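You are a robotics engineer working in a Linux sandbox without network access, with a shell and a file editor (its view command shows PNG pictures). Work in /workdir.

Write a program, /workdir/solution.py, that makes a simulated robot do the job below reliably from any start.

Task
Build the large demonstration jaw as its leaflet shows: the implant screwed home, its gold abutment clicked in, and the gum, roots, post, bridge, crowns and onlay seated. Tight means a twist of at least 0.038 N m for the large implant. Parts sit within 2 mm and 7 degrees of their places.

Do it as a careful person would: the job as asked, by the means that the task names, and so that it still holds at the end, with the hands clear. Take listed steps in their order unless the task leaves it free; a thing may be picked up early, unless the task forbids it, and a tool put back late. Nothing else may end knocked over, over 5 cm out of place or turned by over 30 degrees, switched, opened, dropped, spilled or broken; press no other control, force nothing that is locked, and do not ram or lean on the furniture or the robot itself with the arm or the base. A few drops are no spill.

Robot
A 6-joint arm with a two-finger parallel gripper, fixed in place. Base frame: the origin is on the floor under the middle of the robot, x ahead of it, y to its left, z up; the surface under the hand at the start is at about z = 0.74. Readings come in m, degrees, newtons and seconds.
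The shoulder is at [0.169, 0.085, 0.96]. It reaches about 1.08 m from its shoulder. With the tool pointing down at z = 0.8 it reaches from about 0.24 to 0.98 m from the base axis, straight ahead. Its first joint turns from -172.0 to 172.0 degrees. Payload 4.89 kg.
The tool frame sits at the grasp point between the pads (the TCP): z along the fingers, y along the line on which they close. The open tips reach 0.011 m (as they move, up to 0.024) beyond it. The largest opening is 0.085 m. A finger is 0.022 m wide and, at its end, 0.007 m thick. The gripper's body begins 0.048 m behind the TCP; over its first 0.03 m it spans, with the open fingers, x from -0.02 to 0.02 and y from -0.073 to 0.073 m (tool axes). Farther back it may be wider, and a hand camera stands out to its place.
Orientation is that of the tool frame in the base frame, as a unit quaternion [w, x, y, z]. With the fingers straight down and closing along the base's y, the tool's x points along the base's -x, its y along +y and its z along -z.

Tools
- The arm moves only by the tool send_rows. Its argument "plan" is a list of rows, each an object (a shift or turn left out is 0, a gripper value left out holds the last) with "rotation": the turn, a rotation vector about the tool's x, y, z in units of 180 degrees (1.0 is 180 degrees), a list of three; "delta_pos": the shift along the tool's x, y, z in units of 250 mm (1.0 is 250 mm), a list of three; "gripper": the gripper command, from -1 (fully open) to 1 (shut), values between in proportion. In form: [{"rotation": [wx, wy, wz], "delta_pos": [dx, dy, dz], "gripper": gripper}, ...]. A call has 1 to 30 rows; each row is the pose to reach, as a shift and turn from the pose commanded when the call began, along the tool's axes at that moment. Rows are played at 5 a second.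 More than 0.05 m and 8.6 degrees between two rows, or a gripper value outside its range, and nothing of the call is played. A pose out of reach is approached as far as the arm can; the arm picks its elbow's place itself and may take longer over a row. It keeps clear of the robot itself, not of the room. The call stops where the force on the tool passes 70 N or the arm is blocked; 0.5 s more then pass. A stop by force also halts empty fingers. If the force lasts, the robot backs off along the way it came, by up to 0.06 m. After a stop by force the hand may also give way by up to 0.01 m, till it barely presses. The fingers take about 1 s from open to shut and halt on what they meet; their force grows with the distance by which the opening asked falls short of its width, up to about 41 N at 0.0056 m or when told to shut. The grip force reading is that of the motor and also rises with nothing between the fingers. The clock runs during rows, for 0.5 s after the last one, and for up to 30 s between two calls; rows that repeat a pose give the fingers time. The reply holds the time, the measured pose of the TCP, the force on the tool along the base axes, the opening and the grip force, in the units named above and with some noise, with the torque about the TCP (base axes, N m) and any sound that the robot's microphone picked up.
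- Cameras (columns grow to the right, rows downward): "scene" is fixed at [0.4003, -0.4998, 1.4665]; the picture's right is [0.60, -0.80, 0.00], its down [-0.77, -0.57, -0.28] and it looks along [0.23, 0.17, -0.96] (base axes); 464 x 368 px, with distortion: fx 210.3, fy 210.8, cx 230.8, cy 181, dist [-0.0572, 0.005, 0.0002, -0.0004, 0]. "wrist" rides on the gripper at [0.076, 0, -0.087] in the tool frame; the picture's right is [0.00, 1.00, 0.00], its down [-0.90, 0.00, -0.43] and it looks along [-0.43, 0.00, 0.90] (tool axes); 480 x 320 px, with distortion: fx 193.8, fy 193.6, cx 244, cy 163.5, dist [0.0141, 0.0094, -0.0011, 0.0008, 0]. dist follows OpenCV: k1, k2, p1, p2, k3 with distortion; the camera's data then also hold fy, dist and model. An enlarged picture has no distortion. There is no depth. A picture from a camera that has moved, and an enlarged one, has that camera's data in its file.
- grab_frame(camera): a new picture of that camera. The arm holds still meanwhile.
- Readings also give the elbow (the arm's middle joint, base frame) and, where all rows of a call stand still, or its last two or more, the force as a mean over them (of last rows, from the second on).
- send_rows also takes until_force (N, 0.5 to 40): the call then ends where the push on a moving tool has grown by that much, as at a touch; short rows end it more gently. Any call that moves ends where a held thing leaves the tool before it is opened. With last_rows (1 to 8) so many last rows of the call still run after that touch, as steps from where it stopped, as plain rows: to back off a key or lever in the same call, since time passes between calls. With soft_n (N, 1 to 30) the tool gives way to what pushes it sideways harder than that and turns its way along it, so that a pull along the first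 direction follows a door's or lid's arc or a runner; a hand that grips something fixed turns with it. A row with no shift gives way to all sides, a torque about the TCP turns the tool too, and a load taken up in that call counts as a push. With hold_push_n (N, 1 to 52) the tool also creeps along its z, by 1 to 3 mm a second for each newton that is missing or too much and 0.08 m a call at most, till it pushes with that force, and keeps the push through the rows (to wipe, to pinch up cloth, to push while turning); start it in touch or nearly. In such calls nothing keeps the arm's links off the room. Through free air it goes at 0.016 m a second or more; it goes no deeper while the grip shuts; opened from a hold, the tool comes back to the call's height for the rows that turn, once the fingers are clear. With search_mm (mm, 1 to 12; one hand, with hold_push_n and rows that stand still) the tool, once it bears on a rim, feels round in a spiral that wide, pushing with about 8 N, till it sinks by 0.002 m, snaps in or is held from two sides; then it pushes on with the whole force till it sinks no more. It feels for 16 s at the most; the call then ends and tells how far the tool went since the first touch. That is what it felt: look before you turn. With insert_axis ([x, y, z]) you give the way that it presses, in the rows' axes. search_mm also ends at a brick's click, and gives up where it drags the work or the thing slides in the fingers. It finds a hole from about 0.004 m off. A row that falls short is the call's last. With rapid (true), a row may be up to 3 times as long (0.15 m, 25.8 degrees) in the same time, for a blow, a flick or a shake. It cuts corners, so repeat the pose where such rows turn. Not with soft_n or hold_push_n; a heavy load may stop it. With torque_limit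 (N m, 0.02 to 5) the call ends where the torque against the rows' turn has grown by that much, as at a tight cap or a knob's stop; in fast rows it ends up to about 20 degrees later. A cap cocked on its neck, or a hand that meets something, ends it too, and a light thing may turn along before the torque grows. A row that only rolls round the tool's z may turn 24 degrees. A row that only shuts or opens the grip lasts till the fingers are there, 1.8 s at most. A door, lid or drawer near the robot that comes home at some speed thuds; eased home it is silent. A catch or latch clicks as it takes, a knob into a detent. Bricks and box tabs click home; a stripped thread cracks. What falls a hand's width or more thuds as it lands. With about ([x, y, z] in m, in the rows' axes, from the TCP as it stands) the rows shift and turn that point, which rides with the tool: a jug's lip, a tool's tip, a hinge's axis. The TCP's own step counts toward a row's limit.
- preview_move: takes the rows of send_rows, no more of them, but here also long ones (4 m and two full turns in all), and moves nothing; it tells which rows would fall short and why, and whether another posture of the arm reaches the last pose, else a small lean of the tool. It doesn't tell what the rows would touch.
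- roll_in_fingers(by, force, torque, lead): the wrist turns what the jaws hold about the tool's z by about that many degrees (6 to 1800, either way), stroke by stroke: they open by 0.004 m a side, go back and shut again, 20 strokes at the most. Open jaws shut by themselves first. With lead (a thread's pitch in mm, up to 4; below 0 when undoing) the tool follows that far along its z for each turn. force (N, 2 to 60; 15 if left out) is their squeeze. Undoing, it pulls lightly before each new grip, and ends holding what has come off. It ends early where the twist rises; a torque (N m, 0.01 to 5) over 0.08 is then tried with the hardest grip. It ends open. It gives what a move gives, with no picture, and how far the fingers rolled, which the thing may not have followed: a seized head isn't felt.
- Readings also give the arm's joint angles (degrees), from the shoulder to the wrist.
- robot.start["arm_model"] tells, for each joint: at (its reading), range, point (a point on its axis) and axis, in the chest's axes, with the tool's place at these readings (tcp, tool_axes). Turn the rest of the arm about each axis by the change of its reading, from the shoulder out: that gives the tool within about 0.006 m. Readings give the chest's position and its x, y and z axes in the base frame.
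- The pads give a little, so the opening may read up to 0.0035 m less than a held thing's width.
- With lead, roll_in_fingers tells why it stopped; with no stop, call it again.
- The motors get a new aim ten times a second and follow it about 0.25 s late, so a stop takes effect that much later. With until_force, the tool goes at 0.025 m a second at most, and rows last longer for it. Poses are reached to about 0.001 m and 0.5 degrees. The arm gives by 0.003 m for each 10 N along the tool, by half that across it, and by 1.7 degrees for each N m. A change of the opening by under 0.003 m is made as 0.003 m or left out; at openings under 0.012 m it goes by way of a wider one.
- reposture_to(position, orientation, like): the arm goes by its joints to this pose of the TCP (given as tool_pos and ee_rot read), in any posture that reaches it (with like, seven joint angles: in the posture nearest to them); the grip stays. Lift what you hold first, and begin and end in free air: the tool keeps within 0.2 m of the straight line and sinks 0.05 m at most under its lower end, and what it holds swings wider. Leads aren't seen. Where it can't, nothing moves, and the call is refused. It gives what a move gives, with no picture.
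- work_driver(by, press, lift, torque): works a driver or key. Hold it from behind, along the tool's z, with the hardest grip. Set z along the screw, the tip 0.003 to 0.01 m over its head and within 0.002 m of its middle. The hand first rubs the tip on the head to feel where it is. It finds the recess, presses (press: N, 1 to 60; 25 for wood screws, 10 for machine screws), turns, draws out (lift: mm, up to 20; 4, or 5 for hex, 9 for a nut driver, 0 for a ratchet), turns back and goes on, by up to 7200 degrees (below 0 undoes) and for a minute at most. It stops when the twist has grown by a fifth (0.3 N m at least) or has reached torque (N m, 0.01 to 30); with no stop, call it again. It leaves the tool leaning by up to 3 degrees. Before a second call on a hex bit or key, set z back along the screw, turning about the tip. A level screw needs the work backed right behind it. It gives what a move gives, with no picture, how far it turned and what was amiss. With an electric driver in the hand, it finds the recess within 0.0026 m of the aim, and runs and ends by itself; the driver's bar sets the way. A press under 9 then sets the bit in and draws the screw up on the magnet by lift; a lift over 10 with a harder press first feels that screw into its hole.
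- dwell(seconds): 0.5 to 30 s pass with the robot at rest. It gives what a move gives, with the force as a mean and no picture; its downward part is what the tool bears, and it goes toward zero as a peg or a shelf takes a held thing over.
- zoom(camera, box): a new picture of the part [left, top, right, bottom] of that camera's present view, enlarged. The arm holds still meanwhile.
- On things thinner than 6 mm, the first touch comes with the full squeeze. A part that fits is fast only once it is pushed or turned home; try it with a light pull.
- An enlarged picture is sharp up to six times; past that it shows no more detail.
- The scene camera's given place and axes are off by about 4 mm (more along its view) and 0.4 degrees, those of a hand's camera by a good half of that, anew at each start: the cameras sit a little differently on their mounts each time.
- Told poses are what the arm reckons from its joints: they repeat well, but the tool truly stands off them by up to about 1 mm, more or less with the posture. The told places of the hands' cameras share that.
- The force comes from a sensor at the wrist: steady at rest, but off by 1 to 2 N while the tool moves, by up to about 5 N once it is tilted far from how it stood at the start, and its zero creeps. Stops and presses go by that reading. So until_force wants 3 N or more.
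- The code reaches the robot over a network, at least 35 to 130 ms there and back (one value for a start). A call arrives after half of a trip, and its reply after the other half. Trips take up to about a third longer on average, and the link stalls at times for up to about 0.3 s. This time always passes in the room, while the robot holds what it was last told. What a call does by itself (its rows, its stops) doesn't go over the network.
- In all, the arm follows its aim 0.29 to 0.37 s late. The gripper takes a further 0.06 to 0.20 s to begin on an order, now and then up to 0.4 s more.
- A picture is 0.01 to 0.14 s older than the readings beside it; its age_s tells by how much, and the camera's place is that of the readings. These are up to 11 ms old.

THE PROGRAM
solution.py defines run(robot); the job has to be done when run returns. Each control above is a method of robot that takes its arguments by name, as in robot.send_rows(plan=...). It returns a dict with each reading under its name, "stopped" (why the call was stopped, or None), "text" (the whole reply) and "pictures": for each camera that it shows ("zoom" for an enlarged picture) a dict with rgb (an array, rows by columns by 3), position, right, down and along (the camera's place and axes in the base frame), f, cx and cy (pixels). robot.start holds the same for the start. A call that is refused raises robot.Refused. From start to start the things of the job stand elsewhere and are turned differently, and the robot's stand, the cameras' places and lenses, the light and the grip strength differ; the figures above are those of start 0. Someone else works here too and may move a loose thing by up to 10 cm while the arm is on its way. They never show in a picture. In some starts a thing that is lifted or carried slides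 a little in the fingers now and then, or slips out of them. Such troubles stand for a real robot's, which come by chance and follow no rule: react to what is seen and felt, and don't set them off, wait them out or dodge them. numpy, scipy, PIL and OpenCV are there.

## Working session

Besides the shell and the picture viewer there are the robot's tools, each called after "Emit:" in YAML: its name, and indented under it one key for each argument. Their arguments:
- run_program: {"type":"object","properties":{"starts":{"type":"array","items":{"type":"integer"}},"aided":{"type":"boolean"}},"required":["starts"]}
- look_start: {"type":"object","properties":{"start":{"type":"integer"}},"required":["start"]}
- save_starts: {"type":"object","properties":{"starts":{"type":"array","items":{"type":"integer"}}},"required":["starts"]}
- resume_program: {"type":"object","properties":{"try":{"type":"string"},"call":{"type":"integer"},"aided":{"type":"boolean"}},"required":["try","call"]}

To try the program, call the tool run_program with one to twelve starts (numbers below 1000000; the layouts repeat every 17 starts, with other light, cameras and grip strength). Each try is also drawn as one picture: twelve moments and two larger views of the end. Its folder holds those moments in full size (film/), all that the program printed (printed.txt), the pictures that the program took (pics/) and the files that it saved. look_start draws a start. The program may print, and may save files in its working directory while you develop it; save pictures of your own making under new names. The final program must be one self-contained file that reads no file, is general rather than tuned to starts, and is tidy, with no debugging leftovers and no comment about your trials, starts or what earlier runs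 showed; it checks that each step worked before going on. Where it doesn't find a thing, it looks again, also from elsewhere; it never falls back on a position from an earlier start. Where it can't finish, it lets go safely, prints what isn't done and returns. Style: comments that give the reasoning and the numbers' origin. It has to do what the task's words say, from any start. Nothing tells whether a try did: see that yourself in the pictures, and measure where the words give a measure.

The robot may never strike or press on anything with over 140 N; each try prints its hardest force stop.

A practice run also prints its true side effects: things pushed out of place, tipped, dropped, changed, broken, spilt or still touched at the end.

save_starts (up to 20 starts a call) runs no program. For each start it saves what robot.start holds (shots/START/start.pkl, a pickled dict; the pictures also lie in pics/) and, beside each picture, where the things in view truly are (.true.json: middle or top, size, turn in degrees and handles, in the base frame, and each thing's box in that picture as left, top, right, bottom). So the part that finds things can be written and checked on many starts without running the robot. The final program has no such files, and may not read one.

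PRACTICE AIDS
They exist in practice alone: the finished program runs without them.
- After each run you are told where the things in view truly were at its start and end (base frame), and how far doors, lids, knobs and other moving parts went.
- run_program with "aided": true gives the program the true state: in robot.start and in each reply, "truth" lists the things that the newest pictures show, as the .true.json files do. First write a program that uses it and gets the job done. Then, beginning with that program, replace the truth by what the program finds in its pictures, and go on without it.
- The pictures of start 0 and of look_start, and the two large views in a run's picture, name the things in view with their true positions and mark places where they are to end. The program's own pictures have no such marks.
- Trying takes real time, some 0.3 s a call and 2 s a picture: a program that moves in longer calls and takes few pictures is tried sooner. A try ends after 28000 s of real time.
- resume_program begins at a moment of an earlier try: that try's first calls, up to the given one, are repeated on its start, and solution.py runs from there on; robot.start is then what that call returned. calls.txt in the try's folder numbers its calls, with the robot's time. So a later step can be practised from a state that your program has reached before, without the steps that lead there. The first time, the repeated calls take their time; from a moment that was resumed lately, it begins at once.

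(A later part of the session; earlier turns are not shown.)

```bash
cd /workdir/dev; cat parts.py table.py bench.py
```

```text
# The least and the most (yellow, green) of the kit's materials, against the block's white. Metal mirrors what is near.
IVORY, DENTINE, PINK = [(-0.15, -0.06), (0.22, 0.06)], [(0.18, 0), (0.55, 0.13)], [(0.15, -0.5), (0.55, -0.2)]
STEEL, GOLD, TOOTH = [(-0.45, -0.17), (0.27, 0.04)], [(0.48, -0.08), (1.4, 0.4)], [IVORY[0], DENTINE[1]]


class Part:
    """A piece of the kit. seat and home: its foot's x and z (mm) on the block and in the rack. grip: the height
    on it (mm) that the pads close on, and by how much the tips reach past that. twins: in how many turns about
    its axis it looks the same. catch: how far (mm) over its seat it comes to bear on a thread or a snap.
    slot: where in the rack it can be stood up, if not at home; it may be let go there from so high (drop, mm)
    and so far from upright (slant, degrees)."""

    def __init__(self, name, shape, tints=None, seat=None, grip=None, twins=1, catch=0, home=None, slot=None,
                 drop=0, slant=0):
        self.name, self.shape, self.tints, self.twins = name, shape, tints, twins
        self.catch, self.drop, self.slant = catch * MM, drop * MM, slant
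        self.seat, self.home, self.slot = [frame([at[0] * MM, 0, at[1] * MM]) if at else None
                                           for at in (seat, home, drop and (slot or home))]
        self.pose, self.guessed, self.not_at, self.misses, self.bumps = None, False, [], 0, 0
        self.brought, self.fast, self.seated = False, not catch, False
        if grip:
            self.grip, self.depth = np.array(grip) * MM

    @property
    def body(self):
        return self.shape, self.pose

    @property
    def middle(self):
        return place(self.pose, self.shape.middle)

    @cached_property
    def rests(self):
        """Upright, then every other way of lying that looks different, the likeliest first."""
        fallen = [self.shape.settled(tumble[:3, :3]) for tumble in self.tumbles]
        rests = [np.eye(4)]
        for R in sorted(fallen, key=lambda R: -sum(R[2] @ other[2] > 0.98 for other in fallen)):
            if all(angle_between(R[2], twin[2, :3]) > 25 for rest in rests for twin in self.twins_of(rest)):
                rests.append(frame(R=R))
        return [self.shape.grounded(rest[:3, :3]) for rest in rests]

    @cached_property
    def leanings(self):
        """Lying with one end up on something low, such as the gum."""
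        lying = [rest for rest in self.rests[1:4] if abs(rest[2, 2]) < 0.3 and self.shape.high[2] > 0.04]
        return [self.shape.grounded(rot(np.cross(rest[:3, 2], UP), pitch) @ rest[:3, :3])
                for rest in lying for pitch in (-14, 14, 24)]

    @cached_property
    def tumbles(self):
        """Every way up, 30 degrees apart, as it may have fallen against something."""
        return [self.shape.grounded(rot(EY, tilt) @ rot(UP, roll))
                for tilt in range(30, 181, 30) for roll in range(0, 360 // self.twins, 30)]

    def like(self, pose, other):
        """Of the poses that look the same as this one, the nearest to the other."""
        if self.twins == ROUND:
            z = pose[:3, 2]
            y = unit(np.cross(z, other[:3, 0]))
            return frame(pose[:3, 3], np.c_[np.cross(y, z), y, z]) if y.any() else pose
        return min(self.twins_of(pose), key=lambda T: angle_of(inv(T) @ other))

    def twins_of(self, pose, least=1):
        count = max(self.twins, least)
        return [pose @ frame(R=rot(UP, 360 * k / count)) for k in range(count)]

    @property
    def least(self):
        """The share of its outline that has to match from near by. Where the part is, over 0.5 does as a rule, and
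        elsewhere under 0.4. Dark metal in a grainy picture may give only 0.35, so each search in vain asks less."""
        return max(0.3, 0.42 - 0.05 * self.misses)

    def lose(self, score=0.0):
        """It isn't here. If a survey took something else for it, the next is not to do so again, as long as this
        score is too little."""
        self.not_at = [(self.middle, score)] * self.guessed + self.not_at
        self.pose, self.misses = None, self.misses + 1

    def off(self, pose):
        """How far the part is from this pose: the shift of its middle along the pose's axes, and the angle."""
        step = inv(pose) @ self.like(self.pose, pose)
        return place(step, self.shape.middle) - self.shape.middle, angle_of(step)

    def near(self, pose):
        """Whether it stands in or on this seat or slot, though perhaps not home or the wrong way round."""
        shift = self.off(pose)[0]
        return np.hypot(*shift[:2]) < 0.004 and shift[2] < 0.01 and self.pose[2, 2] > 0.98


ROUND = 24


def kit():
    """The parts in the order of the leaflet. The abutment's peg is short, so it is stood up in the implant's wide
    hole, where its flange rights it."""
    return [Part("implant", IMPLANT, STEEL, (-45.9, 24), (36, 5), ROUND, catch=5.6, home=(-23.5, 7.9), drop=14),
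            Part("gum", GUM, PINK, (0, 52), (4.5, 3.3)),
            Part("canine root", CANINE, DENTINE, (-70, 21), (41, 5), 2, home=(-70.5, 5), drop=16),
            Part("premolar root", PREMOLAR, DENTINE, (-22.1, 21), (42, 5), 2, home=(117.5, 5), drop=16),
            Part("molar root", MOLAR, DENTINE, (35.5, 21), (42, 5), 2, home=(-164.5, 5), drop=16),
            Part("drilled molar", DRILLED, TOOTH, (68.9, 21), (55, 6), home=(23.5, 5), drop=16),
            Part("post", POST, STEEL, (-70, 54), (19, 4), 2, home=(-117.5, 23), drop=9),
            Part("abutment", ABUTMENT, GOLD, (-45.9, 59.9), (15, 4), ROUND, catch=5.5, home=(70.5, 28.4),
                 slot=(-23.5, 27.6), drop=4, slant=28),
            Part("bridge", BRIDGE, IVORY, (9.2, 67), (12, 8)),
            Part("pointed crown", POINTED, IVORY, (-70, 67.4), (7, 4.5)),
            Part("implant crown", IMPLANT_CROWN, IVORY, (-45.9, 67.4), (12, 8)),
            Part("onlay", ONLAY, GOLD, (68.9, 73), (12, 2.8), home=(164.5, 28.4))]


def hand_boxes(grip, opening):
    """Boxes (x from, to, y from, to, z from, to; m) that hold one half of the hand while it closes from this
    opening to that grip: pad, its backing, knuckle, body, base, wrist and camera."""
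    inner, outer, tip = grip / 2 / MM, opening / 2 / MM, tip_reach(grip) / MM
    return MM * np.array([[-11, 11, inner, outer + 7.5, tip - 38, tip],
                          [-8, 8, inner + 2, outer + 14, tip - 40, tip - 6],
                          [-20, 20, inner + 2, outer + 31, tip - 62, tip - 36],
                          [-20, 20, 0, max(66, outer + 31), -100, -48],
                          [-42, 42, 0, 45, -250, -70],
                          [35, 102, 0, 26, -125, -70]])


@lru_cache(None)
def hand_shape(opening_mm):
    """What the hand hides from its camera, a little larger than it is."""
    solids = []
    for x0, x1, y0, y1, z0, z1 in hand_boxes(opening_mm * MM, opening_mm * MM)[:4] / MM:
        for side in (1, -1):
            solids.append([ring(z, x1 + 0.7, (y1 - y0) / 2 + 1, 0.1) + [0, side * (y0 + y1) / 2, 0]
                           for z in (z0, z1 + 0.7)])
    return Shape(solids)


@lru_cache(None)
def hand_cloud(grip_mm, opening_mm):
    """Points on the faces of the hand's boxes: 3 mm apart on the fingers, 8 mm on the rest."""
    points = []
    for number, box in enumerate(hand_boxes(grip_mm * MM, opening_mm * MM)):
        ends = box.reshape(3, 2)
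        steps = [np.linspace(a, b, int((b - a) / (0.003 if number < 2 else 0.008)) + 2) for a, b in ends]
        grid = np.stack(np.meshgrid(*steps), -1).reshape(-1, 3)
        points.append(grid[np.isclose(grid[..., None], ends).any((1, 2))])
    return np.vstack([np.vstack(points) * [1, side, 1] for side in (1, -1)])


class Table:
    """A height map of the table around the block. It holds what is no piece of the kit; those are drawn in from
    their shapes when needed."""
    CELL, CELLS = 0.002, 620

    def __init__(self, views, block):
        """Where a camera sees the bare table, all along that ray is free. The table is known by its tint, the
        commonest around the block."""
        self.views, self.middle, self.level = views, block[:3, 3], block[2, 3]
        self.corner = block[:3, 3] - np.array([1, 1, 0]) * self.CELL * self.CELLS / 2
        middle = slice(self.CELLS // 2 - 100, self.CELLS // 2 + 100)
        tints = np.vstack([self.redraw(view, view.tint)[middle, middle].reshape(-1, 2) for view in views])
        tint = np.median(tints[tints.any(1)], 0)
        self.masks = [plain(view, tint) for view in views]
        self.bare = self.seen_free(0)
        self.card = sum(self.redraw(view, np.uint8(view.tint[..., 0] - tint[0] < -0.8)) for view in views) > 0

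        # The top is the hull of the bare cells, and goes on behind the farthest ones. Around it is free air.
        seen, away = np.argwhere(self.bare)[:, ::-1], away_from_robot(block)[:2, 1]
        depth = (seen - self.CELLS / 2) @ away * self.CELL
        far = seen[depth >= min(0.15, depth.max())]
        top, behind = np.zeros((2, self.CELLS, self.CELLS), np.uint8)
        cv2.fillConvexPoly(top, cv2.convexHull(seen), 1)
        cv2.fillConvexPoly(behind, cv2.convexHull(np.vstack([far, far + (away * self.CELLS).astype(int)])), 1)
        self.top = cv2.erode(top, disc(3)) > 0
        taken = (self.top | (cv2.erode(behind, disc(6)) > 0)) & ~self.bare
        self.heights = np.zeros(taken.shape, np.float32)
        for height in np.r_[0:0.1:0.005, 0.1:0.28:0.01]:
            taken &= ~self.seen_free(height)
            self.heights[taken] = height + 0.005
        # What wasn't seen free is no higher than the label feeder (75 mm), or than the leaflet, which leans back.
        self.heights = np.minimum(self.heights, np.maximum(0.08, 0.02 + 2.5 * self.distances(self.bare)))
        # The feeder's label juts out over bare table at that height. It shows by hiding the table from all sides.
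        sure = cv2.erode(np.uint8(self.bare), disc(2))
        hiding = sum(self.redraw(view, cv2.warpPerspective(sure, self.to_pixels(view), tuple(view.size)), 0.075)
                     for view in views)
        jutting = np.uint8(self.bare & (hiding > 0) & ~self.seen_free(0.075))
        self.heights[cv2.dilate(cv2.erode(jutting, disc(4)), disc(6)) > 0] = 0.08

    def cells(self, points):
        index = np.clip(np.round((points[..., :2] - self.corner[:2]) / self.CELL), 0, self.CELLS - 1).astype(int)
        return index[..., 1], index[..., 0]

    def to_pixels(self, view, height=0.0):
        """The homography from the cells, at this height, into the view."""
        K = np.array([[view.f, 0, view.centre[0]], [0, view.f, view.centre[1]], [0, 0, 1]])
        return K @ view.R.T @ np.c_[self.CELL * EX, self.CELL * EY, self.corner + height * UP - view.eye]

    def redraw(self, view, image, height=0.0):
        """What the view's image shows at this height over each cell."""
        return cv2.warpPerspective(image, self.to_pixels(view, height), (self.CELLS,) * 2,
                                   flags=cv2.INTER_NEAREST | cv2.WARP_INVERSE_MAP)

    def seen_free(self, height):
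        return sum(self.redraw(view, mask, height) for view, mask in zip(self.views, self.masks)) > 0

    def distances(self, cells):
        """For each cell, how far the nearest of these is."""
        return cv2.distanceTransform(np.uint8(~cells), cv2.DIST_L2, 5) * self.CELL

    def drawn(self, bodies):
        heights = np.zeros_like(self.heights)
        for shape, pose in bodies:
            points = place(pose, shape.cloud)
            np.maximum.at(heights, self.cells(points), points[:, 2] - self.level)
        return cv2.morphologyEx(heights, cv2.MORPH_CLOSE, disc(1))

    def floor(self, bodies, margin=0):
        """The level of all that stands on the table, these bodies too, widened by so many cells."""
        return self.level + cv2.dilate(np.maximum(self.heights, self.drawn(bodies)), disc(margin))

    def gap(self, floor, points):
        """How far these points could sink before one meets that floor."""
        return (points[:, 2] - floor[self.cells(points)]).min()

    def large(self, bodies):
        """The cells of other things that are over 60 mm wide, as no loose part is."""
        clear = (self.heights == 0) | (self.distances(self.drawn(bodies) > 0) < 0.012)
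        return self.distances(self.distances(clear) > 0.03) < 0.036

    def forget(self, bodies):
        """Take these bodies, with the halo that their edges leave, out of the map."""
        self.heights[(self.distances(self.drawn(bodies) > 0) < 0.014) & ~self.large(bodies)] = 0

    def spots(self, bodies):
        """Where small things stand that aren't among these bodies, within 0.55 m of the block. Each view votes on what
        is 12 mm over a cell. Steep views count most, since a crown's side can have just the table's colour."""
        odd, votes = 0, 1e-3
        for view, mask in zip(self.views, self.masks):
            rays = view.rays(np.dstack(np.meshgrid(*map(np.arange, view.size))))
            weight = np.float32((rays[..., 2] ** 2 / (rays ** 2).sum(-1)) ** 3)
            for shape, pose in bodies:
                hull = cv2.convexHull(view.project(place(pose, shape.points))[0].astype(np.int32))
                cv2.polylines(cv2.fillConvexPoly(weight, hull, 0), [hull], True, 0, 9)
            odd = odd + self.redraw(view, weight * (1 - cv2.morphologyEx(mask, cv2.MORPH_OPEN, disc(6))), 0.012)
            votes = votes + self.redraw(view, weight, 0.012)
        odd = (cv2.GaussianBlur(odd / votes, (0, 0), 1) > 0.62) & self.top & ~self.large(bodies)
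        spots = [(np.linalg.norm(spot - self.middle), spot) for spot in self.peaks(self.distances(~odd), 0.005, 0.012)]
        return [spot for far, spot in sorted(spots, key=first)[:20] if far < 0.55]

    def peaks(self, size, least, gap):
        """The table's points where a map of distances peaks, the highest first, each outside the others' circles."""
        size, points = size.copy(), []
        while size.max() > least:
            row, column = np.unravel_index(size.argmax(), size.shape)
            points.append(self.corner + self.CELL * np.array([column, row, 0]))
            cv2.circle(size, (int(column), int(row)), int((size.max() + gap) / self.CELL), 0, -1)
        return points


def plain(view, tint):
    """The pixels that show the table of this tint, as large patches without an edge, or the flat blue card on it."""
    yellow, green = cv2.split(view.tint - tint)
    like = (yellow > -0.07) & (yellow < 0.12) & (np.abs(green) < 0.05)
    smooth = cv2.GaussianBlur(view.tensor[..., 2], (0, 0), 1) < 4 ** 2
    card = cv2.dilate(cv2.erode(np.uint8(yellow < -0.8), disc(2)), disc(10))
    # Opening the mask shuts the gaps in faint outlines.
    mask = cv2.morphologyEx(np.uint8(like & smooth) | card, cv2.MORPH_OPEN, disc(3))
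    _, labels, stats, _ = cv2.connectedComponentsWithStats(mask, connectivity=4)
    return mask * (stats[labels, cv2.CC_STAT_AREA] > 2000)
< truncated lines 268-413 >
..."""
        height, width = self.robot.start["pictures"]["scene"]["rgb"].shape[:2]
        scene, scored = View(self.robot.zoom(camera="scene", box=[0, 0, width, height])["pictures"]["zoom"]), []
        for view in (scene, self.eye.take([0, 0, *self.eye.whole.size])):
            blocks, *others = [find_bar(shape, [view], UP * TABLE, 0.95, 3 * MM) for shape in (BLOCK, RACK, GUM)]
            scored += [(score + sum(max([s for s, T in found if np.linalg.norm((T - pose)[:3, 3]) < 0.25], default=0)
                                    for found in others), pose) for score, pose in blocks]
        return [pose for _, pose in sorted(scored, key=first, reverse=True) if np.linalg.norm(pose[:2, 3]) < 0.95]

    def find_block(self):
        """Returns the pictures of a sweep around the block. If the arm hides it, it is looked for again with the hand
        to the right, to the left and ahead."""
        tried = []
        for bearing in (None, -55, 55, 0):
            if bearing is not None:
                self.go(frame(R=rot(UP, bearing)) @ frame([0.55, 0, TABLE + 0.35], DOWN), OPEN)
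            for guess in self.guesses():
                if all(np.linalg.norm(guess[:3, 3] - point) > 0.2 for point in tried):
                    tried.append(guess[:3, 3])
                    views = self.sweep(guess)
                    if self.locate(self.block, views, guess[:3, 3], (10, 10, 8, 0.01, 0.01, 5)):
                        # From afar, the rack beside it can pass for the block.
                        centred = np.linalg.norm((self.block.pose - guess)[:2, 3]) < 0.05
                        return views if centred else self.sweep(self.block.pose)
        raise Trouble("the block was not found")

    def locate(self, bar, views, centre, spread=(10, 10, 0.01, 0.01, 0.01, 5)):
        """Find the block, the rack or the gum in a sweep's pictures, around this point and at its level."""
        shape, others = self.looks(bar), [body for body in self.bodies(bar) if bar is not self.block]
        scored = []
        for _, pose in find_bar(bar.shape, views, centre, 0.36):
            near = facing(views, pose[:3, 3], 6)
            for turn in (0, 180):
                T = fit(shape, pose @ frame(R=rot(UP, turn)), near, others, spread, (6, 4) + REACHES)
                scored.append((support(shape, T, near, others, 0.8), T))
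        score, pose = max(scored, key=first, default=(0, None))
        if score < (0.4 if bar is self.gum else 0.25):
            return False
        if bar is self.block:
            self.move_block(pose)
        bar.pose = pose
        return True

    def calibrate(self, sweep):
        """The camera sits some mm off its told place. Views of the block from three sides and two distances show
        by how much, all but its height, which would pass for the table's: a light touch on the block gives that."""
        pose = self.block.pose
        best = [view for x in (-0.07, 0, 0.07) for view in facing(sweep, place(pose, [x, 0, 0.03]))]
        views = [view for view in sweep if view in best]
        for turn, side in ((0, 0.03), (90, 0.076), (90, 0), (180, 0.03)):
            if self.stand(pose[:3, 3], np.array([side, 0, 0.14]), pose[:3, :3] @ rot(UP, turn) @ DOWN):
                views.append(self.eye.take_of(BLOCK, pose, 0.015))
        # The block's edges lie only a few mm apart, so the fit is begun from several places.
        self.align(views, [np.array([x, y, 0]) * MM for x, y in product((0, -5, 5), repeat=2)])
        # There is no socket at x = 6 mm, under the bridge's middle tooth. Shut fingertips are hard, so they go slowly.
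        top = frame(place(self.block.pose, [0.006, 0, 0.052 + tip_reach(0)]), self.arm.aim[:3, :3])
        self.go(shifted(top, UP * 0.03), 0)
        touched = self.arm.feel(shifted(top, -UP * 0.025), step=0.0012)
        rise = self.arm.pose[2, 3] - top[2, 3]
        self.arm.follow([shifted(top, UP * 0.06)])
        self.sight(self.block)
        if not touched:
            raise Trouble("the block's top was not felt")
        self.align(views, [UP * rise])
        rim = [[x, y, 0.052] for x in np.arange(-0.08, 0.08, 0.002) for y in (-0.019, 0.019)]  # beside the sockets
        self.white = np.median(tints(place(self.block.pose, rim), views), 0)
        for view in sweep:
            view.set_mount(self.eye.mount)

    def align(self, views, shifts):
        """Fit the block and the camera's mount together, beginning with both shifted as seen in the first view."""
        found, reaches = [], (14, 12, 12, 10, 10, 8, 8, 6, 6, 4, 4, 3) + REACHES
        for shift in shifts:
            pose, mount = shifted(self.block.pose, shift), shifted(self.eye.mount, shift @ views[0].told[:3, :3])
            pose, mount = fit(BLOCK, pose, views, (), LEVEL, reaches, mount=mount, count=250)
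            found.append((min(support(BLOCK, pose, [view]) for view in views), pose, mount))
        score, self.block.pose, self.eye.mount = max(found, key=first)
        if score < 0.25:
            raise Trouble("the block has moved")

    def survey(self):
        """Find everything afresh."""
        if self.table is None:
            self.eye.mount = np.eye(4)
            views = self.find_block()
            self.table = Table(views, self.block.pose)
            self.table.forget([self.block.body])
            try:
                self.calibrate(views)
            except Trouble:
                self.table = None
                raise
        else:
            views = self.sweep(self.block.pose)
            if not self.locate(self.block, views, self.block.pose[:3, 3]):
                raise Trouble("the block was not found")
        known = [(part, part.pose) for part in self.parts if part.pose is not None and not part.guessed]
        for part in self.parts:
            if not part.seated:
                part.pose = None
        self.rack.pose, centre = None, self.block.pose[:3, 3]
        self.locate(self.rack, views, centre)
        # Off the table, the gum can only be on the block or across the rack.
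        if not self.gum.seated and not self.locate(self.gum, views, centre):
            for height in (0.055, 0.036, 0.02):
                if self.locate(self.gum, views, centre + UP * height, (10, 10, 15, 15, 15, 10)):
                    break
        self.table = Table(views, self.block.pose)
        self.find_parts(views, known)
        self.table.forget(self.bodies())

    def likely(self, part, pose, views):
        """Whether the part can be here: not inside a bar, and in view with its own colour."""
        shape = part.shape
        bars = [bar for bar in (self.block, self.rack, self.gum) if bar.pose is not None and bar is not part]
        if any(bar.shape.encloses(place(inv(bar.pose) @ pose, shape.middle)) for bar in bars):
            return False
        inner = shape.middle + 0.8 * (shape.cloud[::len(shape.cloud) // 150] - shape.middle)
        seen, (least, most) = tints(place(pose, inner), views, self.screens(part)) - self.white, part.tints
        return len(seen) > 10 and np.all((np.median(seen, 0) > least) & (np.median(seen, 0) < most))

    def search(self, part, rests, spot, views, spread=RESTING, best=3):
        """(support, pose, part) for the best few fits near the spot."""
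        others, likely = self.screens(part), lambda pose: self.likely(part, pose, views)
        scored = distinct(candidates(part, rests, spot, views, others), part.shape, best, likely)
        poses = [fit(part.shape, pose, views, others, spread, count=80) for _, pose in scored]
        return [(support(part.shape, pose, views, others, 0.6), pose, part) for pose in filter(likely, poses)]

    def find_parts(self, views, known):
        """First the likely places, then, for what is still missing, every way of lying at ever more places."""
        def look(spots, rests, height=0.0, least=0.45):
            for spot, part in product(spots, self.missing()):
                found.extend(self.search(part, rests(part), spot + UP * height, facing(views, spot + UP * 0.015)))
            self.assign(found, least)

        homes = [(part, pose) for part, pose in known if part in self.missing()]
        homes += [(part, hole) for part in self.missing() for hole in self.holes(part)]
        homes += [(part, shifted(self.seat_of(part), UP * rise)) for part in self.missing() if part.brought
                  for rise in {0, part.catch}]
        found = []
        for part, pose in homes:
            near = facing(views, pose[:3, 3])
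            pose = fit(part.shape, pose, near, self.screens(), (2, 2, 1.5, 2, 2, 3))
            if self.likely(part, pose, near):
                found.append((support(part.shape, pose, near, self.screens(), 0.6), pose, part))
        self.assign(found, 0.4)
        views = [without(view, self.bodies()) for view in views]
        # All stand upright as a rule, but the implant, which can't stand on its tip.
        look(self.table.spots(self.bodies()), lambda part: [part.rests[part is self.parts[0]]])
        look(self.table.spots(self.bodies()), lambda part: part.rests[1:] + part.leanings)
        for bar in (self.gum, self.rack, self.block):
            if bar.pose is not None:
                along = np.arange(bar.shape.low[0] + 0.01, bar.shape.high[0], 0.035)
                spots = place(bar.pose, list(product(along, (-0.018, 0.018), [0])))
                look(spots, lambda part: part.rests, bar.shape.points[-1, 2])
                look(spots, lambda part: part.leanings * (bar is self.gum))
        self.assign(found, 0.3)
        self.assign(found, 0.2)  # a poor match costs no more than a close look

    def assign(self, found, least):
        """Give the parts the best of these (support, pose, part) that don't overlap. The surest goes first: the one
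        that matches far better there than anywhere else, and is large, since a small part can match a piece of a
        large one."""
        while True:
            taken = [place(part.pose, part.shape.cloud) for part in self.parts
                     if part.pose is not None and part is not self.gum and not part.seated]
            choices = []
            for part in self.missing():
                barred = taken + [point for point, score in part.not_at if score < part.least]
                free = [(score, pose) for score, pose, whose in found if whose is part and score > 0 and all(
                    np.linalg.norm(points - place(pose, part.shape.middle), axis=-1).min() > 0.01 for points in barred)]
                score, pose = max(free, key=first, default=(0, None))
                if score >= least:
                    elsewhere = max([0.3] + [other for other, T in free
                                             if np.linalg.norm(place(T - pose, part.shape.middle)) > 0.015])
                    choices.append(((2 * score - elsewhere) * part.shape.radius ** 0.5, pose, part))
            if not choices:
                return
            _, pose, part = max(choices, key=first)
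            part.pose, part.guessed = pose, True

    # Looking closely

    def close_views(self, part, offsets=((0.076, 0), (0.04, 0.09), (-0.03, 0))):
        """Pictures from straight above, from its side and from its end."""
        end = part.pose[:3, 0] if abs(part.pose[2, 2]) > 0.7 else part.pose[:3, 2]
        heading = np.degrees(np.arctan2(end[1], end[0]))
        choices = [rot(UP, heading + turn) @ DOWN for turn in (0, 180)]
        R, views = min(choices, key=lambda R: angle_of(R.T @ self.arm.aim[:3, :3])), []
        for x, y in offsets:
            if any(self.stand(part.middle, np.array([x, y, 0.06]), Q) for Q in (R, rot(UP, 180) @ R)):
                views.append(self.eye.take_of(*part.body, 0.012))
        return views

    def levels(self, part):
        """What the part may lie on: the level that it was thought at, the table, and any face of over 2 square cm
        within 30 mm. Levels that differ by under 4 mm count as one."""
        around = np.zeros_like(self.table.top)
        around[self.table.cells(part.middle)] = True
        heights = self.table.drawn(self.bodies(part))[self.table.distances(around) < 0.03]
        faces, cells = np.unique(heights.round(3), return_counts=True)
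        levels = [max(place(part.pose, part.shape.points)[:, 2].min(), self.table.level)]
        for level in self.table.level + np.r_[0, faces[cells > 50]]:
            levels += [level] * all(abs(level - other) > 0.004 for other in levels)
        return levels

    def inspect(self, part):
        """Measure a part's pose from near by. Those that aren't quite the same both ways round are tried both ways.
        One that lies, or matches poorly, is searched for every way up within 20 mm: it may have rolled or toppled."""
        views, others = self.close_views(part), self.screens(part)

        def measured(pose, handicap=0.0):
            poses = [pose] + [pose @ twist(np.r_[0, 0, 0, 0, 0, np.pi], part.shape.middle)] * (part.twins == 1)
            spreads = {RESTING: handicap, FREE: handicap + 0.05}
            fits = [refit(part.shape, T, views, others, spreads, reaches=(4,) + REACHES) for T in poses]
            return [(score, T) for score, T in fits if self.likely(part, T, views)]

        found = [(0, part.pose)] + measured(part.pose)
        ways = [part.shape.grounded(part.pose[:3, :3])]
        for number, level in enumerate(self.levels(part)):
            score, pose = max(found, key=first)
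            if score < 0.58 or (pose[2, 2] < 0.95 and number == 0):
                for rests in [ways] if part is self.gum else [ways + part.rests + part.leanings, part.tumbles]:
                    fits = self.search(part, rests, np.r_[part.middle[:2], level], views, FREE, 8)
                    found += measured(max(fits, key=first)[1], 0.02) if fits else []
        score, pose = max(found, key=first)
        if score < part.least:
            part.lose(score)
            raise Trouble(f"the {part.name} is not where it was thought to be")
        part.pose, part.guessed = part.like(pose, part.pose), part.guessed and score < 0.58

    def sight(self, part):
        """Where the part is, as seen from where the hand is; it is an error if it has left its place."""
        shape, views, others = self.looks(part), [self.eye.take_of(*part.body)], self.screens(part)
        if len(outline(shape, part.pose, views[0], others)[0]) < 40:
            return part.pose
        score, pose = refit(shape, part.pose, views, others, {(1, 1, 0.01, 0.01, 0.01, 2): 0})
        # Even in shade and from low down a quarter of the outline matches; a tenth at most if the part has gone.
        if score < 0.17:
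            raise Trouble(f"the {part.name} has moved")
        return pose

    def glance(self, part):
        """A last look before the hand goes down. From here the camera's errors are much those of the hand."""
        if part is self.block:
            self.move_block(self.sight(part))
        else:
            part.pose = self.sight(part)
```

```bash
cd /workdir/dev; cat plan.py
```

```text
class Grasp(NamedTuple):
    tool: np.ndarray  # the tool's pose in the part's frame
    width: float  # of the part between the pads
    opening: float  # of the fingers on their way down


def grasps(part, pose, level):
    """Ways to take hold of a part at this pose, the best first. The pads close along a level line on two opposite
    sides, and the tool may lean about that line."""
    axis, middle = pose[:3, 2], part.shape.middle
    standing, hold = abs(axis[2]) > 0.95, place(pose, [middle[0], middle[1], part.grip])
    if standing:
        turns = (0, 180, 90, 270) + ((30, 210, 150, 330, 60, 240, 120, 300) if part.twins == ROUND else ())
        lines = [(rot(axis, turn) @ pose[:3, 1], hold) for turn in turns]
    else:
        across = unit(np.cross(axis, UP))
        lines = [(side * across, point) for point in (hold, place(pose, middle)) for side in (1, -1)]
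        if abs(axis[2]) < 0.15:  # end to end, where there is no room at its sides
            lines += [(np.cross(across, side * UP), place(pose, middle)) for side in (1, -1)]
    cloud = place(pose, part.shape.cloud)
    for lean, (y, hold), higher in product((0, 12, -12, 24, -24, 35, -35, 45, -45, 55, -55), lines, (0, 0.0015, 0.003)):
        if higher and hold[2] - level < 0.02:
            continue
        hold = hold + UP * higher  # out of the way of the rack's or the gum's top
        z = rot(y, lean) @ (-axis if axis[2] > 0.95 else -UP)
        z = unit(z - y * (y @ z))
        R = np.c_[np.cross(y, z), y, z]
        # The pads' lowest corner goes this far under the hold, but stays 2 mm over the table. The hold then lies
        # in the middle of the level line across the pad, whose half width is 11 mm.
        sin, cos = abs(R[2, 0]) + 1e-9, -R[2, 2]
        depth = min((part.depth if standing else 0.006) * cos + 0.011 * sin, hold[2] - level - 0.002)
        if depth < 0.0022:
            continue
        aside = max(0.0, 0.011 - depth / (2 * sin))
        tips = hold + R @ [aside * np.sign(R[2, 0]), 0, (depth - (0.011 - aside) * sin) / cos]
        yield from closings(pose, cloud, tips, R)


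def pinches(part, pose, level, lines, leans):
    """Any grasps that close along these level lines and will do to carry a fallen part, the surest first. The pads
    touch it at least 1.5 mm inside their faces, at points that are opposite to within the 20 degrees that their
    friction safely holds."""
    cloud, middle = place(pose, part.shape.cloud), place(pose, part.shape.middle)
    heights = np.linspace(max(cloud[:, 2].min(), level) + 0.0014, cloud[:, 2].max() - 0.004, 5)
    scored = []
    for line, lean in product(lines, leans):
        z = rot(line, lean) @ -UP
        R = np.c_[np.cross(line, z), line, z]
        for aside, height in product(np.linspace(-1, 1, 19) * part.shape.radius, heights):
            tips = np.r_[middle[:2] + aside * unit(R[:2, 0]), height + 0.011 * abs(R[2, 0])]
            x, y, z = ((cloud - tips) @ R).T
            inset = np.minimum(0.011 - np.abs(x), -z)
            between = y[inset > 0]
            if len(between) and np.ptp(between) > 0.008:
                touches = [(side * y > (side * between).max() - 0.0005) & (inset > 0.0015) for side in (1, -1)]
                if all(touch.any() for touch in touches):
                    skew = cdist(*[np.c_[x[touch], z[touch]] for touch in touches]).min() / np.ptp(between)
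                    sure = min(0.005, *[inset[touch].max() for touch in touches]) - 0.01 * skew - 1e-5 * abs(lean)
                    scored += [(sure - 0.01 * abs(aside), tips, R)] * bool(skew < 0.36)
    for _, tips, R in sorted(scored, key=first, reverse=True):
        yield from closings(pose, cloud, tips, R)


def closings(pose, cloud, tips, R):
    """The grasps with the fingertips here, centred on what lies between them: with room to spare, or with little."""
    x, y, z = ((cloud - tips) @ R).T
    gripped = y[(np.abs(x) < 0.011) & (z < 0)]
    centre, width = (gripped.max() + gripped.min()) / 2, np.ptp(gripped)
    # The fingers come straight down, so a leaning pad passes more of the part than it ends up on.
    slid = x + R[2, 0] / R[2, 2] * (0.002 - z)
    passed = 2 * np.abs(y[(np.minimum(x, slid) < 0.014) & (np.maximum(x, slid) > -0.014) & (z < 0.002)] - centre).max()
    tool = inv(pose) @ frame(tips + R @ [0, centre, -tip_reach(width)], R) if passed < OPEN else None
    return [Grasp(tool, width, passed + spare) for spare in (0.013, 0.007) if passed + spare < OPEN]


MILD, STEEP = 56.5, 72  # degrees that the tool may lean; at the latter the gripper's body is just over the table


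class Planner:
    """Chooses the next move of a part, as (grasp, target, rise), or None. A part goes into the jaw only with the tool
    upright and closing across the jaw, where the fingers pass its neighbours. If it can't be taken so, it is first
    stood in the rack or on the table, turned towards upright, or just carried to a better spot."""

    def __init__(self, bench, part, margin, lean):
        self.arm, self.table, self.part, self.block, self.lean = bench.arm, bench.table, part, bench.block.pose, lean
        self.floor = self.table.floor(bench.bodies(part), margin)
        self.room = self.table.distances((self.floor > self.table.level + MM) | ~self.table.top)
        # Spots near the block are best; the flat card at the table's end is a last resort.
        spots = self.table.peaks(np.minimum(self.room, 0.07 + self.room / 100), 0.04, 0)
        self.spots = sorted((spot for spot in spots if 0.4 < np.linalg.norm(spot[:2]) < 0.88), key=lambda spot:
                            np.linalg.norm(spot - self.block[:3, 3]) + 0.3 * self.table.card[self.table.cells(spot)])
        self.slots = []
        if part.slot is not None and bench.rack.pose is not None:
            slot = bench.rack.pose @ part.slot
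            if self.floor[self.table.cells(slot[:3, 3])] < bench.rack.pose[2, 3] + RACK.high[2] + 0.002:
                self.slots = part.twins_of(slot, 8 if part.shape is POST else 2)  # the post's pin is round

    def rise_needed(self, pose, grasp, most=0.0):
        """How far over this pose the part must stay for the hand to keep 1.2 mm clear. None if that is over the most,
        if the tool leans too far, or by over 18 degrees sideways, or if the arm can't get there."""
        T = pose @ grasp.tool
        if abs(T[2, 1]) > 0.32 or T[2, 2] > -np.cos(np.radians(self.lean)):
            return None
        hand = hand_cloud(round(grasp.width / MM), round(grasp.opening / MM))
        for points in (hand[::41], hand):
            rise = 0.0012 - self.table.gap(self.floor, place(T, points))
            if rise > most:
                return None
        angles = self.arm.solve(shifted(T, UP * 0.06))
        if angles is None or self.table.gap(self.floor, self.arm.links(angles)) < 0.07:
            return None
        return max(rise, 0.0)

    def on_table(self, R, count=32):
        """Free places for the part, turned so in the block's frame, at eight headings. It may fall by 2 mm."""
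        rest = self.part.shape.grounded(R)
        poses = (frame(spot, self.block[:3, :3] @ rot(UP, heading)) @ rest
                 for spot in self.spots for heading in (0, 180, 90, 270, 45, 135, 225, 315))
        return list(islice(((pose, 0.002) for pose in poses if self.room_at(pose) > 0.012), count))

    def room_at(self, pose):
        """How far the part is from all else, as seen from above."""
        return self.room[self.table.cells(place(pose, self.part.shape.points))].min()

    def match(self, pose, holds, stations, leads_on=None):
        """The first of these grasps that takes the part to one of these (station, drop) with a way on from it."""
        dead = set()
        for grasp in holds:
            if len(dead) < len(stations) and self.rise_needed(pose, grasp) is not None:
                for number, (station, drop) in enumerate(stations):
                    rise = None if number in dead else self.rise_needed(station, grasp, drop)
                    if rise is not None:
                        if leads_on is None or leads_on(station):
                            return grasp, station, rise
                        dead.add(number)
        return None

    def seating(self, pose):
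        part = self.part
        for grasp in grasps(part, pose, self.table.level):
            for seat in part.twins_of(self.block @ part.seat):
                T = seat @ grasp.tool
                # Where the part nearly sits already, the fingers pass as they did when it was brought.
                there = pose is part.pose and part.near(seat) and abs(part.like(pose, seat)[:3, 1] @ seat[:3, 1]) > 0.93
                if (T[2, 2] < -0.999 and abs(T[:3, 1] @ self.block[:3, 1]) > 0.999
                        and self.arm.solve(shifted(T, UP * 0.06)) is not None
                        and (there or self.rise_needed(pose, grasp) is not None)):
                    return grasp, seat, 0.0
        return None

    def staging(self, pose):
        """Stand it where it can be taken to its seat from."""
        stations = [(slot, self.part.drop) for slot in self.slots] or self.on_table(np.eye(3))
        return self.match(pose, grasps(self.part, pose, self.table.level), stations, self.seating)

    def righting(self, pose):
        """Turn a fallen part about the line between the pads, as far as the hand can."""
        if tilt_of(pose) > 160:
            lines = [rot(UP, yaw_of(pose) + turn) @ EY for turn in range(0, 360, 45)]
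        else:
            lines = [unit(np.cross(pose[:3, 2], UP))] * bool(tilt_of(pose) > 18)
        holds = [list(pinches(self.part, pose, self.table.level, (line, -line), range(-70, 71, 7))) for line in lines]
        groups = [(rank, some, stations)
                  for line, some in zip(lines, holds) for rank, stations in self.turned(pose, line).items()]
        moves = (self.match(pose, some, stations) for _, some, stations in sorted(groups, key=first))
        return next(filter(None, moves), None)

    def turned(self, pose, line):
        """Stations by rank for a part turned about this line: its slot, or else the table, if it
        comes to lie more nearly upright there even when it sways by 10 degrees. The less it has to tip, the better."""
        part, tilt, groups = self.part, tilt_of(pose), defaultdict(list)
        for left in np.arange(0, tilt - 17, 7):
            if left <= part.slant:
                # It slants about the middle of its peg, raised so that its flange clears the rim.
                angle = np.radians(left)
                slant = np.r_[UP * part.shape.high[0] * np.sin(angle), -angle * line @ pose[:3, :3]]
                groups[-1, 0] += [(slot @ twist(slant, 0.004 * UP), part.drop) for slot in self.slots]
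            ways = [self.block[:3, :3].T @ rot(line, tilt - left + sway) @ pose[:3, :3] for sway in (0, -10, 10)]
            ends = [tilt_of(part.shape.settled(R)) for R in ways]
            if max(ends) < tilt - 25 and np.ptp(ends) < 25 and (part.slot is None or min(ends) > 80):
                groups[round(ends[0] / 25), abs(left - ends[0]) // 15] += self.on_table(ways[0])
        return groups

    def shifting(self, pose):
        """Carry it, more or less as it lies, to where one of the other moves can be made."""
        part, R = self.part, self.block[:3, :3].T @ pose[:3, :3]
        settled = np.copy if self.room_at(pose) > 0 else part.shape.settled  # if it leans on nothing, it lies stably

        def leads_on(station):
            lying = frame(np.r_[place(station, part.shape.middle)[:2], self.table.level])
            lying = lying @ part.shape.grounded(settled(station[:3, :3]))
            return self.seating(lying) or self.staging(lying) or (self.lean == STEEP and self.righting(lying))

        lines = [rot(UP, turn) @ EX for turn in range(0, 360, 15)]
        holds = chain(grasps(part, pose, self.table.level), pinches(part, pose, self.table.level, lines, (0, 20, -20)))
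        return self.match(pose, holds, self.on_table(settled(R)) + self.on_table(R), leads_on)

    def parking(self, tool, width):
        """(station, rise) for the part in the hand: where it came from, else upright, else as it is turned now."""
        grasp = Grasp(tool, width, width + 0.007)
        stations = [(self.part.pose, 0.002)] + [(slot, self.part.drop) for slot in self.slots]
        now = inv(self.block) @ self.arm.pose @ inv(tool)
        for station, drop in stations + self.on_table(np.eye(3)) + self.on_table(now[:3, :3]):
            rise = self.rise_needed(station, grasp, drop)
            if rise is not None:
                return station, rise
        raise Trouble("there is no place to put it down")


def next_move(bench, part, aside=False):
    """Few moves and mild leans are best, but a margin (in cells of 2 mm) is better than none, and it grows
    each time that the fingers have met something. Also returns whether the target is the seat."""
    seating, staging, righting, shifting = Planner.seating, Planner.staging, Planner.righting, Planner.shifting
    tiers = {MILD: [(seating, 2), (seating, 1), (staging, 2), (seating, 0), (staging, 1), (shifting, 2), (shifting, 1)],
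             STEEP: [(righting, 2), (shifting, 2), (righting, 1), (shifting, 1), (staging, 0), (shifting, 0)]}
    for lean, kinds in tiers.items():
        for kind, margin in kinds:
            move = not (aside and kind is seating) and kind(Planner(bench, part, margin + part.bumps, lean), part.pose)
            if move:
                return *move, kind is seating
    return None
```

```bash
cd /workdir/dev; cat job.py
```

```text
class Builder(Bench):
    """Takes the parts to their seats, one after the other."""

    def __init__(self, robot):
        super().__init__(robot)
        self.implant, self.abutment = self.parts[0], self.parts[7]

    def build(self):
        # Those of the last four that were set before a neighbour are looked at once more.
        for part in self.parts + self.parts[-4:-1]:
            self.install(part)

    def install(self, part):
        """Look at the part and move it, until it is seen to sit in its place."""
        part.seated, stale, troubles = False, False, 0
        for _ in range(20):
            try:
                if stale or part.pose is None:
                    self.let_go()
                    self.survey()
                    stale = False
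                if part.pose is None:
                    part.not_at = []
                    raise Trouble("it was not found")
                self.inspect(part)
                if part.brought and not self.in_place(part) and part.near(self.seat_of(part)):
                    self.glance(self.block)  # it may have shifted as the part went in
                if self.in_place(part):
                    part.seated = True
                    return
                self.advance(part)
            except (Trouble, self.robot.Refused) as trouble:
                print(f"{part.name}: {trouble}")
                stale, troubles = True, troubles + 1
                if troubles == 9:
                    break
        raise Trouble(f"the {part.name} could not be seated")

    def in_place(self, part):
        """A little inside the 2 mm and 7 degrees that are allowed."""
        shift, angle = part.off(self.seat_of(part))
        return part.fast and np.linalg.norm(shift) < 0.0018 and angle < 6

    def neighbours(self, part, within):
        """The loose parts so near to this one as seen from above, the nearest first."""
        tree = cKDTree(place(part.pose, part.shape.cloud)[:, :2])
        gaps = [(tree.query(place(other.pose, other.shape.cloud)[::3, :2])[0].min(), other) for other in self.parts
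                if other.pose is not None and other not in (part, self.gum)
                and not other.seated and not self.in_rack(other, other.pose)]
        return [other for gap, other in sorted(gaps, key=first) if gap < within]

    def advance(self, wanted):
        """One move towards the seat: of the part itself, or else of a loose one that lies on it or is in the way of
        the fingers, or in the way of such a one."""
        queue = (wanted is self.gum and self.neighbours(wanted, 0.003)) or [wanted]
        for part in queue:
            if part is not wanted:
                self.inspect(part)
            move = next_move(self, part, aside=part is not wanted)
            if move:
                break
            queue += [other for other in self.neighbours(part, 0.045) if other not in queue]
        else:
            wanted.lose()
            raise Trouble("there is no way to take hold of it")
        grasp, target, rise, final = move
        self.take_hold(part, grasp)
        if final:
            self.seat(part, target)
        else:
            self.lift()
            self.put(target, rise)

    # The hand's steps

    def descend(self, T):
        """Feel the way down to T, the last 60 mm straight down. Returns whether something was met first."""
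        above = shifted(T, UP * np.clip(self.arm.aim[2, 3] - T[2, 3], 0, 0.06))
        return self.arm.feel(above) or self.arm.feel(T)

    def take_hold(self, part, grasp):
        self.go(self.over(part.pose @ grasp.tool, grasp.opening), grasp.opening)
        self.glance(part)
        T = part.pose @ grasp.tool
        if self.descend(T) and np.linalg.norm((self.arm.pose - T)[:3, 3]) > 0.0015:
            part.bumps += 1
            raise Trouble(f"the fingers met something beside the {part.name}")
        self.arm.set_opening(0)
        # The pads give by up to 3.5 mm.
        if not -0.0045 < self.arm.opening - grasp.width < 0.0015:
            self.arm.set_opening(grasp.opening)
            raise Trouble(f"the fingers did not close on the {part.name}")
        part.guessed, part.not_at, part.misses, part.bumps = False, [], 0, 0
        # The pads centre it between them; along them it stays where it was.
        self.held, self.grip = part, shifted(inv(grasp.tool), (inv(self.arm.pose) @ T)[:3, 3] * [1, 0, 1])

    def lift(self):
        """Straight up out of a hole, and on into free air."""
        free = self.over(self.arm.aim)
        stuck = self.arm.feel(shifted(self.arm.aim, UP * min(free[2, 3] - self.arm.aim[2, 3], 0.06)), 5)
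        self.check_hold()
        if stuck:
            self.release()
            raise Trouble("it is stuck")
        self.arm.follow([free])

    def check_hold(self):
        """Every part is over 10 mm wide."""
        if self.arm.opening < 0.006:
            self.held.pose = self.held = None
            raise Trouble("it slipped out of the fingers")

    def measure_grip(self):
        """How the part sits in the fingers. It may have slid along the pads, or turned about the line between them.
        It is taken to have done so only if that matches clearly better."""
        self.check_hold()
        part, tool = self.held, self.arm.pose
        views, options = [self.eye.take_of(part.shape, tool @ self.grip, 0.012)], {"axes": tool[:3, :3]}
        slid = {(0.7, 0.3, 0.4, 0.5, 2, 0.7): 0, (0.5, 0.3, 4, 0.5, 2, 0.7): 0.03, (1.5, 1.2, 1.5, 3, 6, 3): 0.12}
        found = [refit(part.shape, tool @ self.grip, views, (), slid, **options)]
        for turn, slide in product(range(-40, 41, 10), (0, 0.006, 0.012)):
            pose = shifted(tool @ self.swung(turn), -UP * slide)
            found.append(refit(part.shape, pose, views, (), {(3, 0.3, 4, 0.5, 8, 0.7): 0.12 + 5 * slide}, **options))
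        self.grip = inv(tool) @ part.like(max(found, key=first)[1], tool @ self.grip)

    def bring(self, target, bar):
        """Carry the part over its target, and measure it and the block or rack afresh. Returns the target as it
        then is. The gum would hide the block, so the look is from 70 mm beside it."""
        if bar is not None:
            aside = target[:3, 1] * (0.07 if self.held is self.gum else 0)
            self.go(self.over(shifted(target, aside) @ inv(self.grip)))
            on_bar = inv(bar.pose) @ target
            self.glance(bar)
            target = bar.pose @ on_bar
        if bar is None or self.held is self.gum:
            self.go(self.over(target @ inv(self.grip)))
        self.measure_grip()
        return target

    def height_over(self, target):
        return (self.arm.pose @ self.grip - target)[2, 3]

    def lower(self, target, short, slack=0.002):
        """Lower the part until it bears, or to so far short of the target. Returns whether it got there. If it lands
        on a rim it is tried beside that, in steps of the holes' play; feeling round under load would drag the light
        block or rack along."""
        # If the part has turned in the fingers, the hand leans more than was planned. Its pads pass in any case.
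        hand = hand_cloud(*[round(self.arm.opening / MM)] * 2)
        body = place(shifted(target, UP * short) @ inv(self.grip), hand[hand[:, 2] < -0.016])
        if self.table.gap(self.table.floor(self.bodies()), body) < -0.002:
            raise Trouble("it has turned too far in the fingers")
        for x, y in ((0, 0), (1.3, 0), (-1.3, 0), (0, 1.3), (0, -1.3), (2.6, 0), (-2.6, 0)):
            T = shifted(target, UP * (short or -0.002)) @ inv(self.grip)
            T = shifted(T, (x * np.cross(UP, T[:3, 1]) + y * T[:3, 1]) * MM)
            self.descend(T)
            if self.height_over(target) > short + slack:
                self.arm.feel(T, 9)
            self.check_hold()
            if self.height_over(target) <= short + slack:
                return True
            self.arm.line(shifted(self.arm.aim, UP * 0.005))
        return False

    def release(self):
        part, self.held = self.held, None
        part.pose = self.arm.pose @ self.grip
        self.arm.set_opening(min(self.arm.opening + 0.01, OPEN))
        self.rise()

    def put(self, target, rise=0.0):
        """Stand the part in the rack or on the table."""
        part = self.held
        rack = self.rack if self.in_rack(part, target) else None
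        target = self.bring(target, rack)
        if not self.lower(target, rise, 0.003):
            raise Trouble(f"the {part.name} could not be put down")
        if rack:
            self.sight(rack)  # nothing is let go over a hole that has gone
        self.release()
        part.pose = target

    def in_rack(self, part, pose):
        return any(np.linalg.norm((hole - pose)[:3, 3]) < 0.008 for hole in self.holes(part))

    def seat(self, part, target):
        part.brought = True
        if not (part.catch and part.near(target)):
            self.insert(target)
            target = part.like(self.seat_of(part), target)
        T = self.arm.pose
        # Turned in the fingers, the implant can't be rolled about its axis. It is left in its socket for a new grasp.
        if part is self.implant and angle_between(T[:3, 2], -UP) > 3.5:
            return self.release()
        if part is self.implant:
            self.screw()
        if part is self.abutment:
            self.click(target)
        part.fast = True
        self.release()
        part.pose = target

    def insert(self, target):
        for _ in range(3):
            self.lift()
            target = self.bring(target, self.block)
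            # A root is let go a little early: the pads' lowest corner stays 1.5 mm over the gum.
            T = target @ inv(self.grip)
            corner = place(T, UP * tip_reach(self.arm.opening))[2] - 0.011 * abs(T[2, 0])
            short = max(0, self.gum.pose[2, 3] + GUM.high[2] + 0.0015 - corner) if self.gum.seated else 0
            if self.lower(target, short, 0.002 + self.held.catch):
                self.sight(self.block)
                return
        raise Trouble("it did not go in")

    def screw(self):
        """The thread has three turns of 2 mm. Rolling lets go a few degrees short of the stop, so the hand then
        turns on until the twist is 0.07 N m, well over the 0.038 asked for, and 6 degrees more. That can't strip
        the thread: the pads slip first."""
        for degrees in (1200, 200, 200, 200):
            reply = self.arm.read(self.robot.roll_in_fingers(by=degrees, lead=2, torque=0.06, force=35))
            self.arm.aim = self.arm.pose
            if reply["stopped"]:
                self.arm.follow([self.arm.aim @ frame(R=rot(UP, min(0, 120 - self.arm.angles[5])))])
                self.arm.set_opening(0)
                if self.arm.play([self.arm.aim @ frame(R=rot(UP, turn)) for turn in range(1, 31)], torque_limit=0.07):
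                    self.arm.play([self.arm.aim @ frame(R=rot(UP, turn)) for turn in (2, 4, 6, 6)])
                    return
        self.release()
        raise Trouble("it did not become tight")

    def click(self, target):
        """Push ever harder until the snap is heard; it lies only 1 mm higher before. The arm gives by 0.3 mm a newton,
        so it aims that much deeper. No push fit takes over 45 N, so after the last push it is home if it is down."""
        for force in (12, 20, 28, 36, 44, 52):
            if force <= 40:
                deeper = shifted(target, -UP * (0.006 + force * 0.0003))
                self.arm.line(deeper @ inv(self.grip), step=0.004, rest=1, until_force=force)
            else:
                self.arm.play([self.arm.aim] * 15, hold_push_n=force)
            heard = "snap" in self.arm.reply["text"]
            self.arm.relax()
            if heard:
                return
        if self.height_over(target) > 0.0003:
            self.release()
            raise Trouble("it did not click in")

    def let_go(self):
        """Leave the hand empty and in free air. If there is no better way, what it holds is set down where it is."""
        try:
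            if self.held is not None:
                self.check_hold()
                self.lift()
                self.put(*Planner(self, self.held, 0, STEEP).parking(inv(self.grip), self.arm.opening))
        except (Trouble, self.robot.Refused):
            if self.held is not None:
                self.arm.feel(shifted(self.arm.aim, -UP * 0.15))
                self.release()
        if self.table is not None:
            self.rise()

    def retire(self):
        """With open fingers to 0.1 m over the work."""
        self.let_go()
        self.go(shifted(self.arm.aim, 0.1 * UP - 0.05 * outward(self.arm.aim[:3, 3])), OPEN)


def run(robot):
    builder = Builder(robot)
    try:
        builder.build()
        print("The jaw is built.")
    except (Trouble, robot.Refused) as trouble:
        print(f"Stopped: {trouble}. Not done:", ", ".join(part.name for part in builder.parts if not part.seated))
    for _ in range(3):
        try:
            return builder.retire()
        except (Trouble, robot.Refused) as trouble:
            print(f"The hand could not be drawn back: {trouble}")
```

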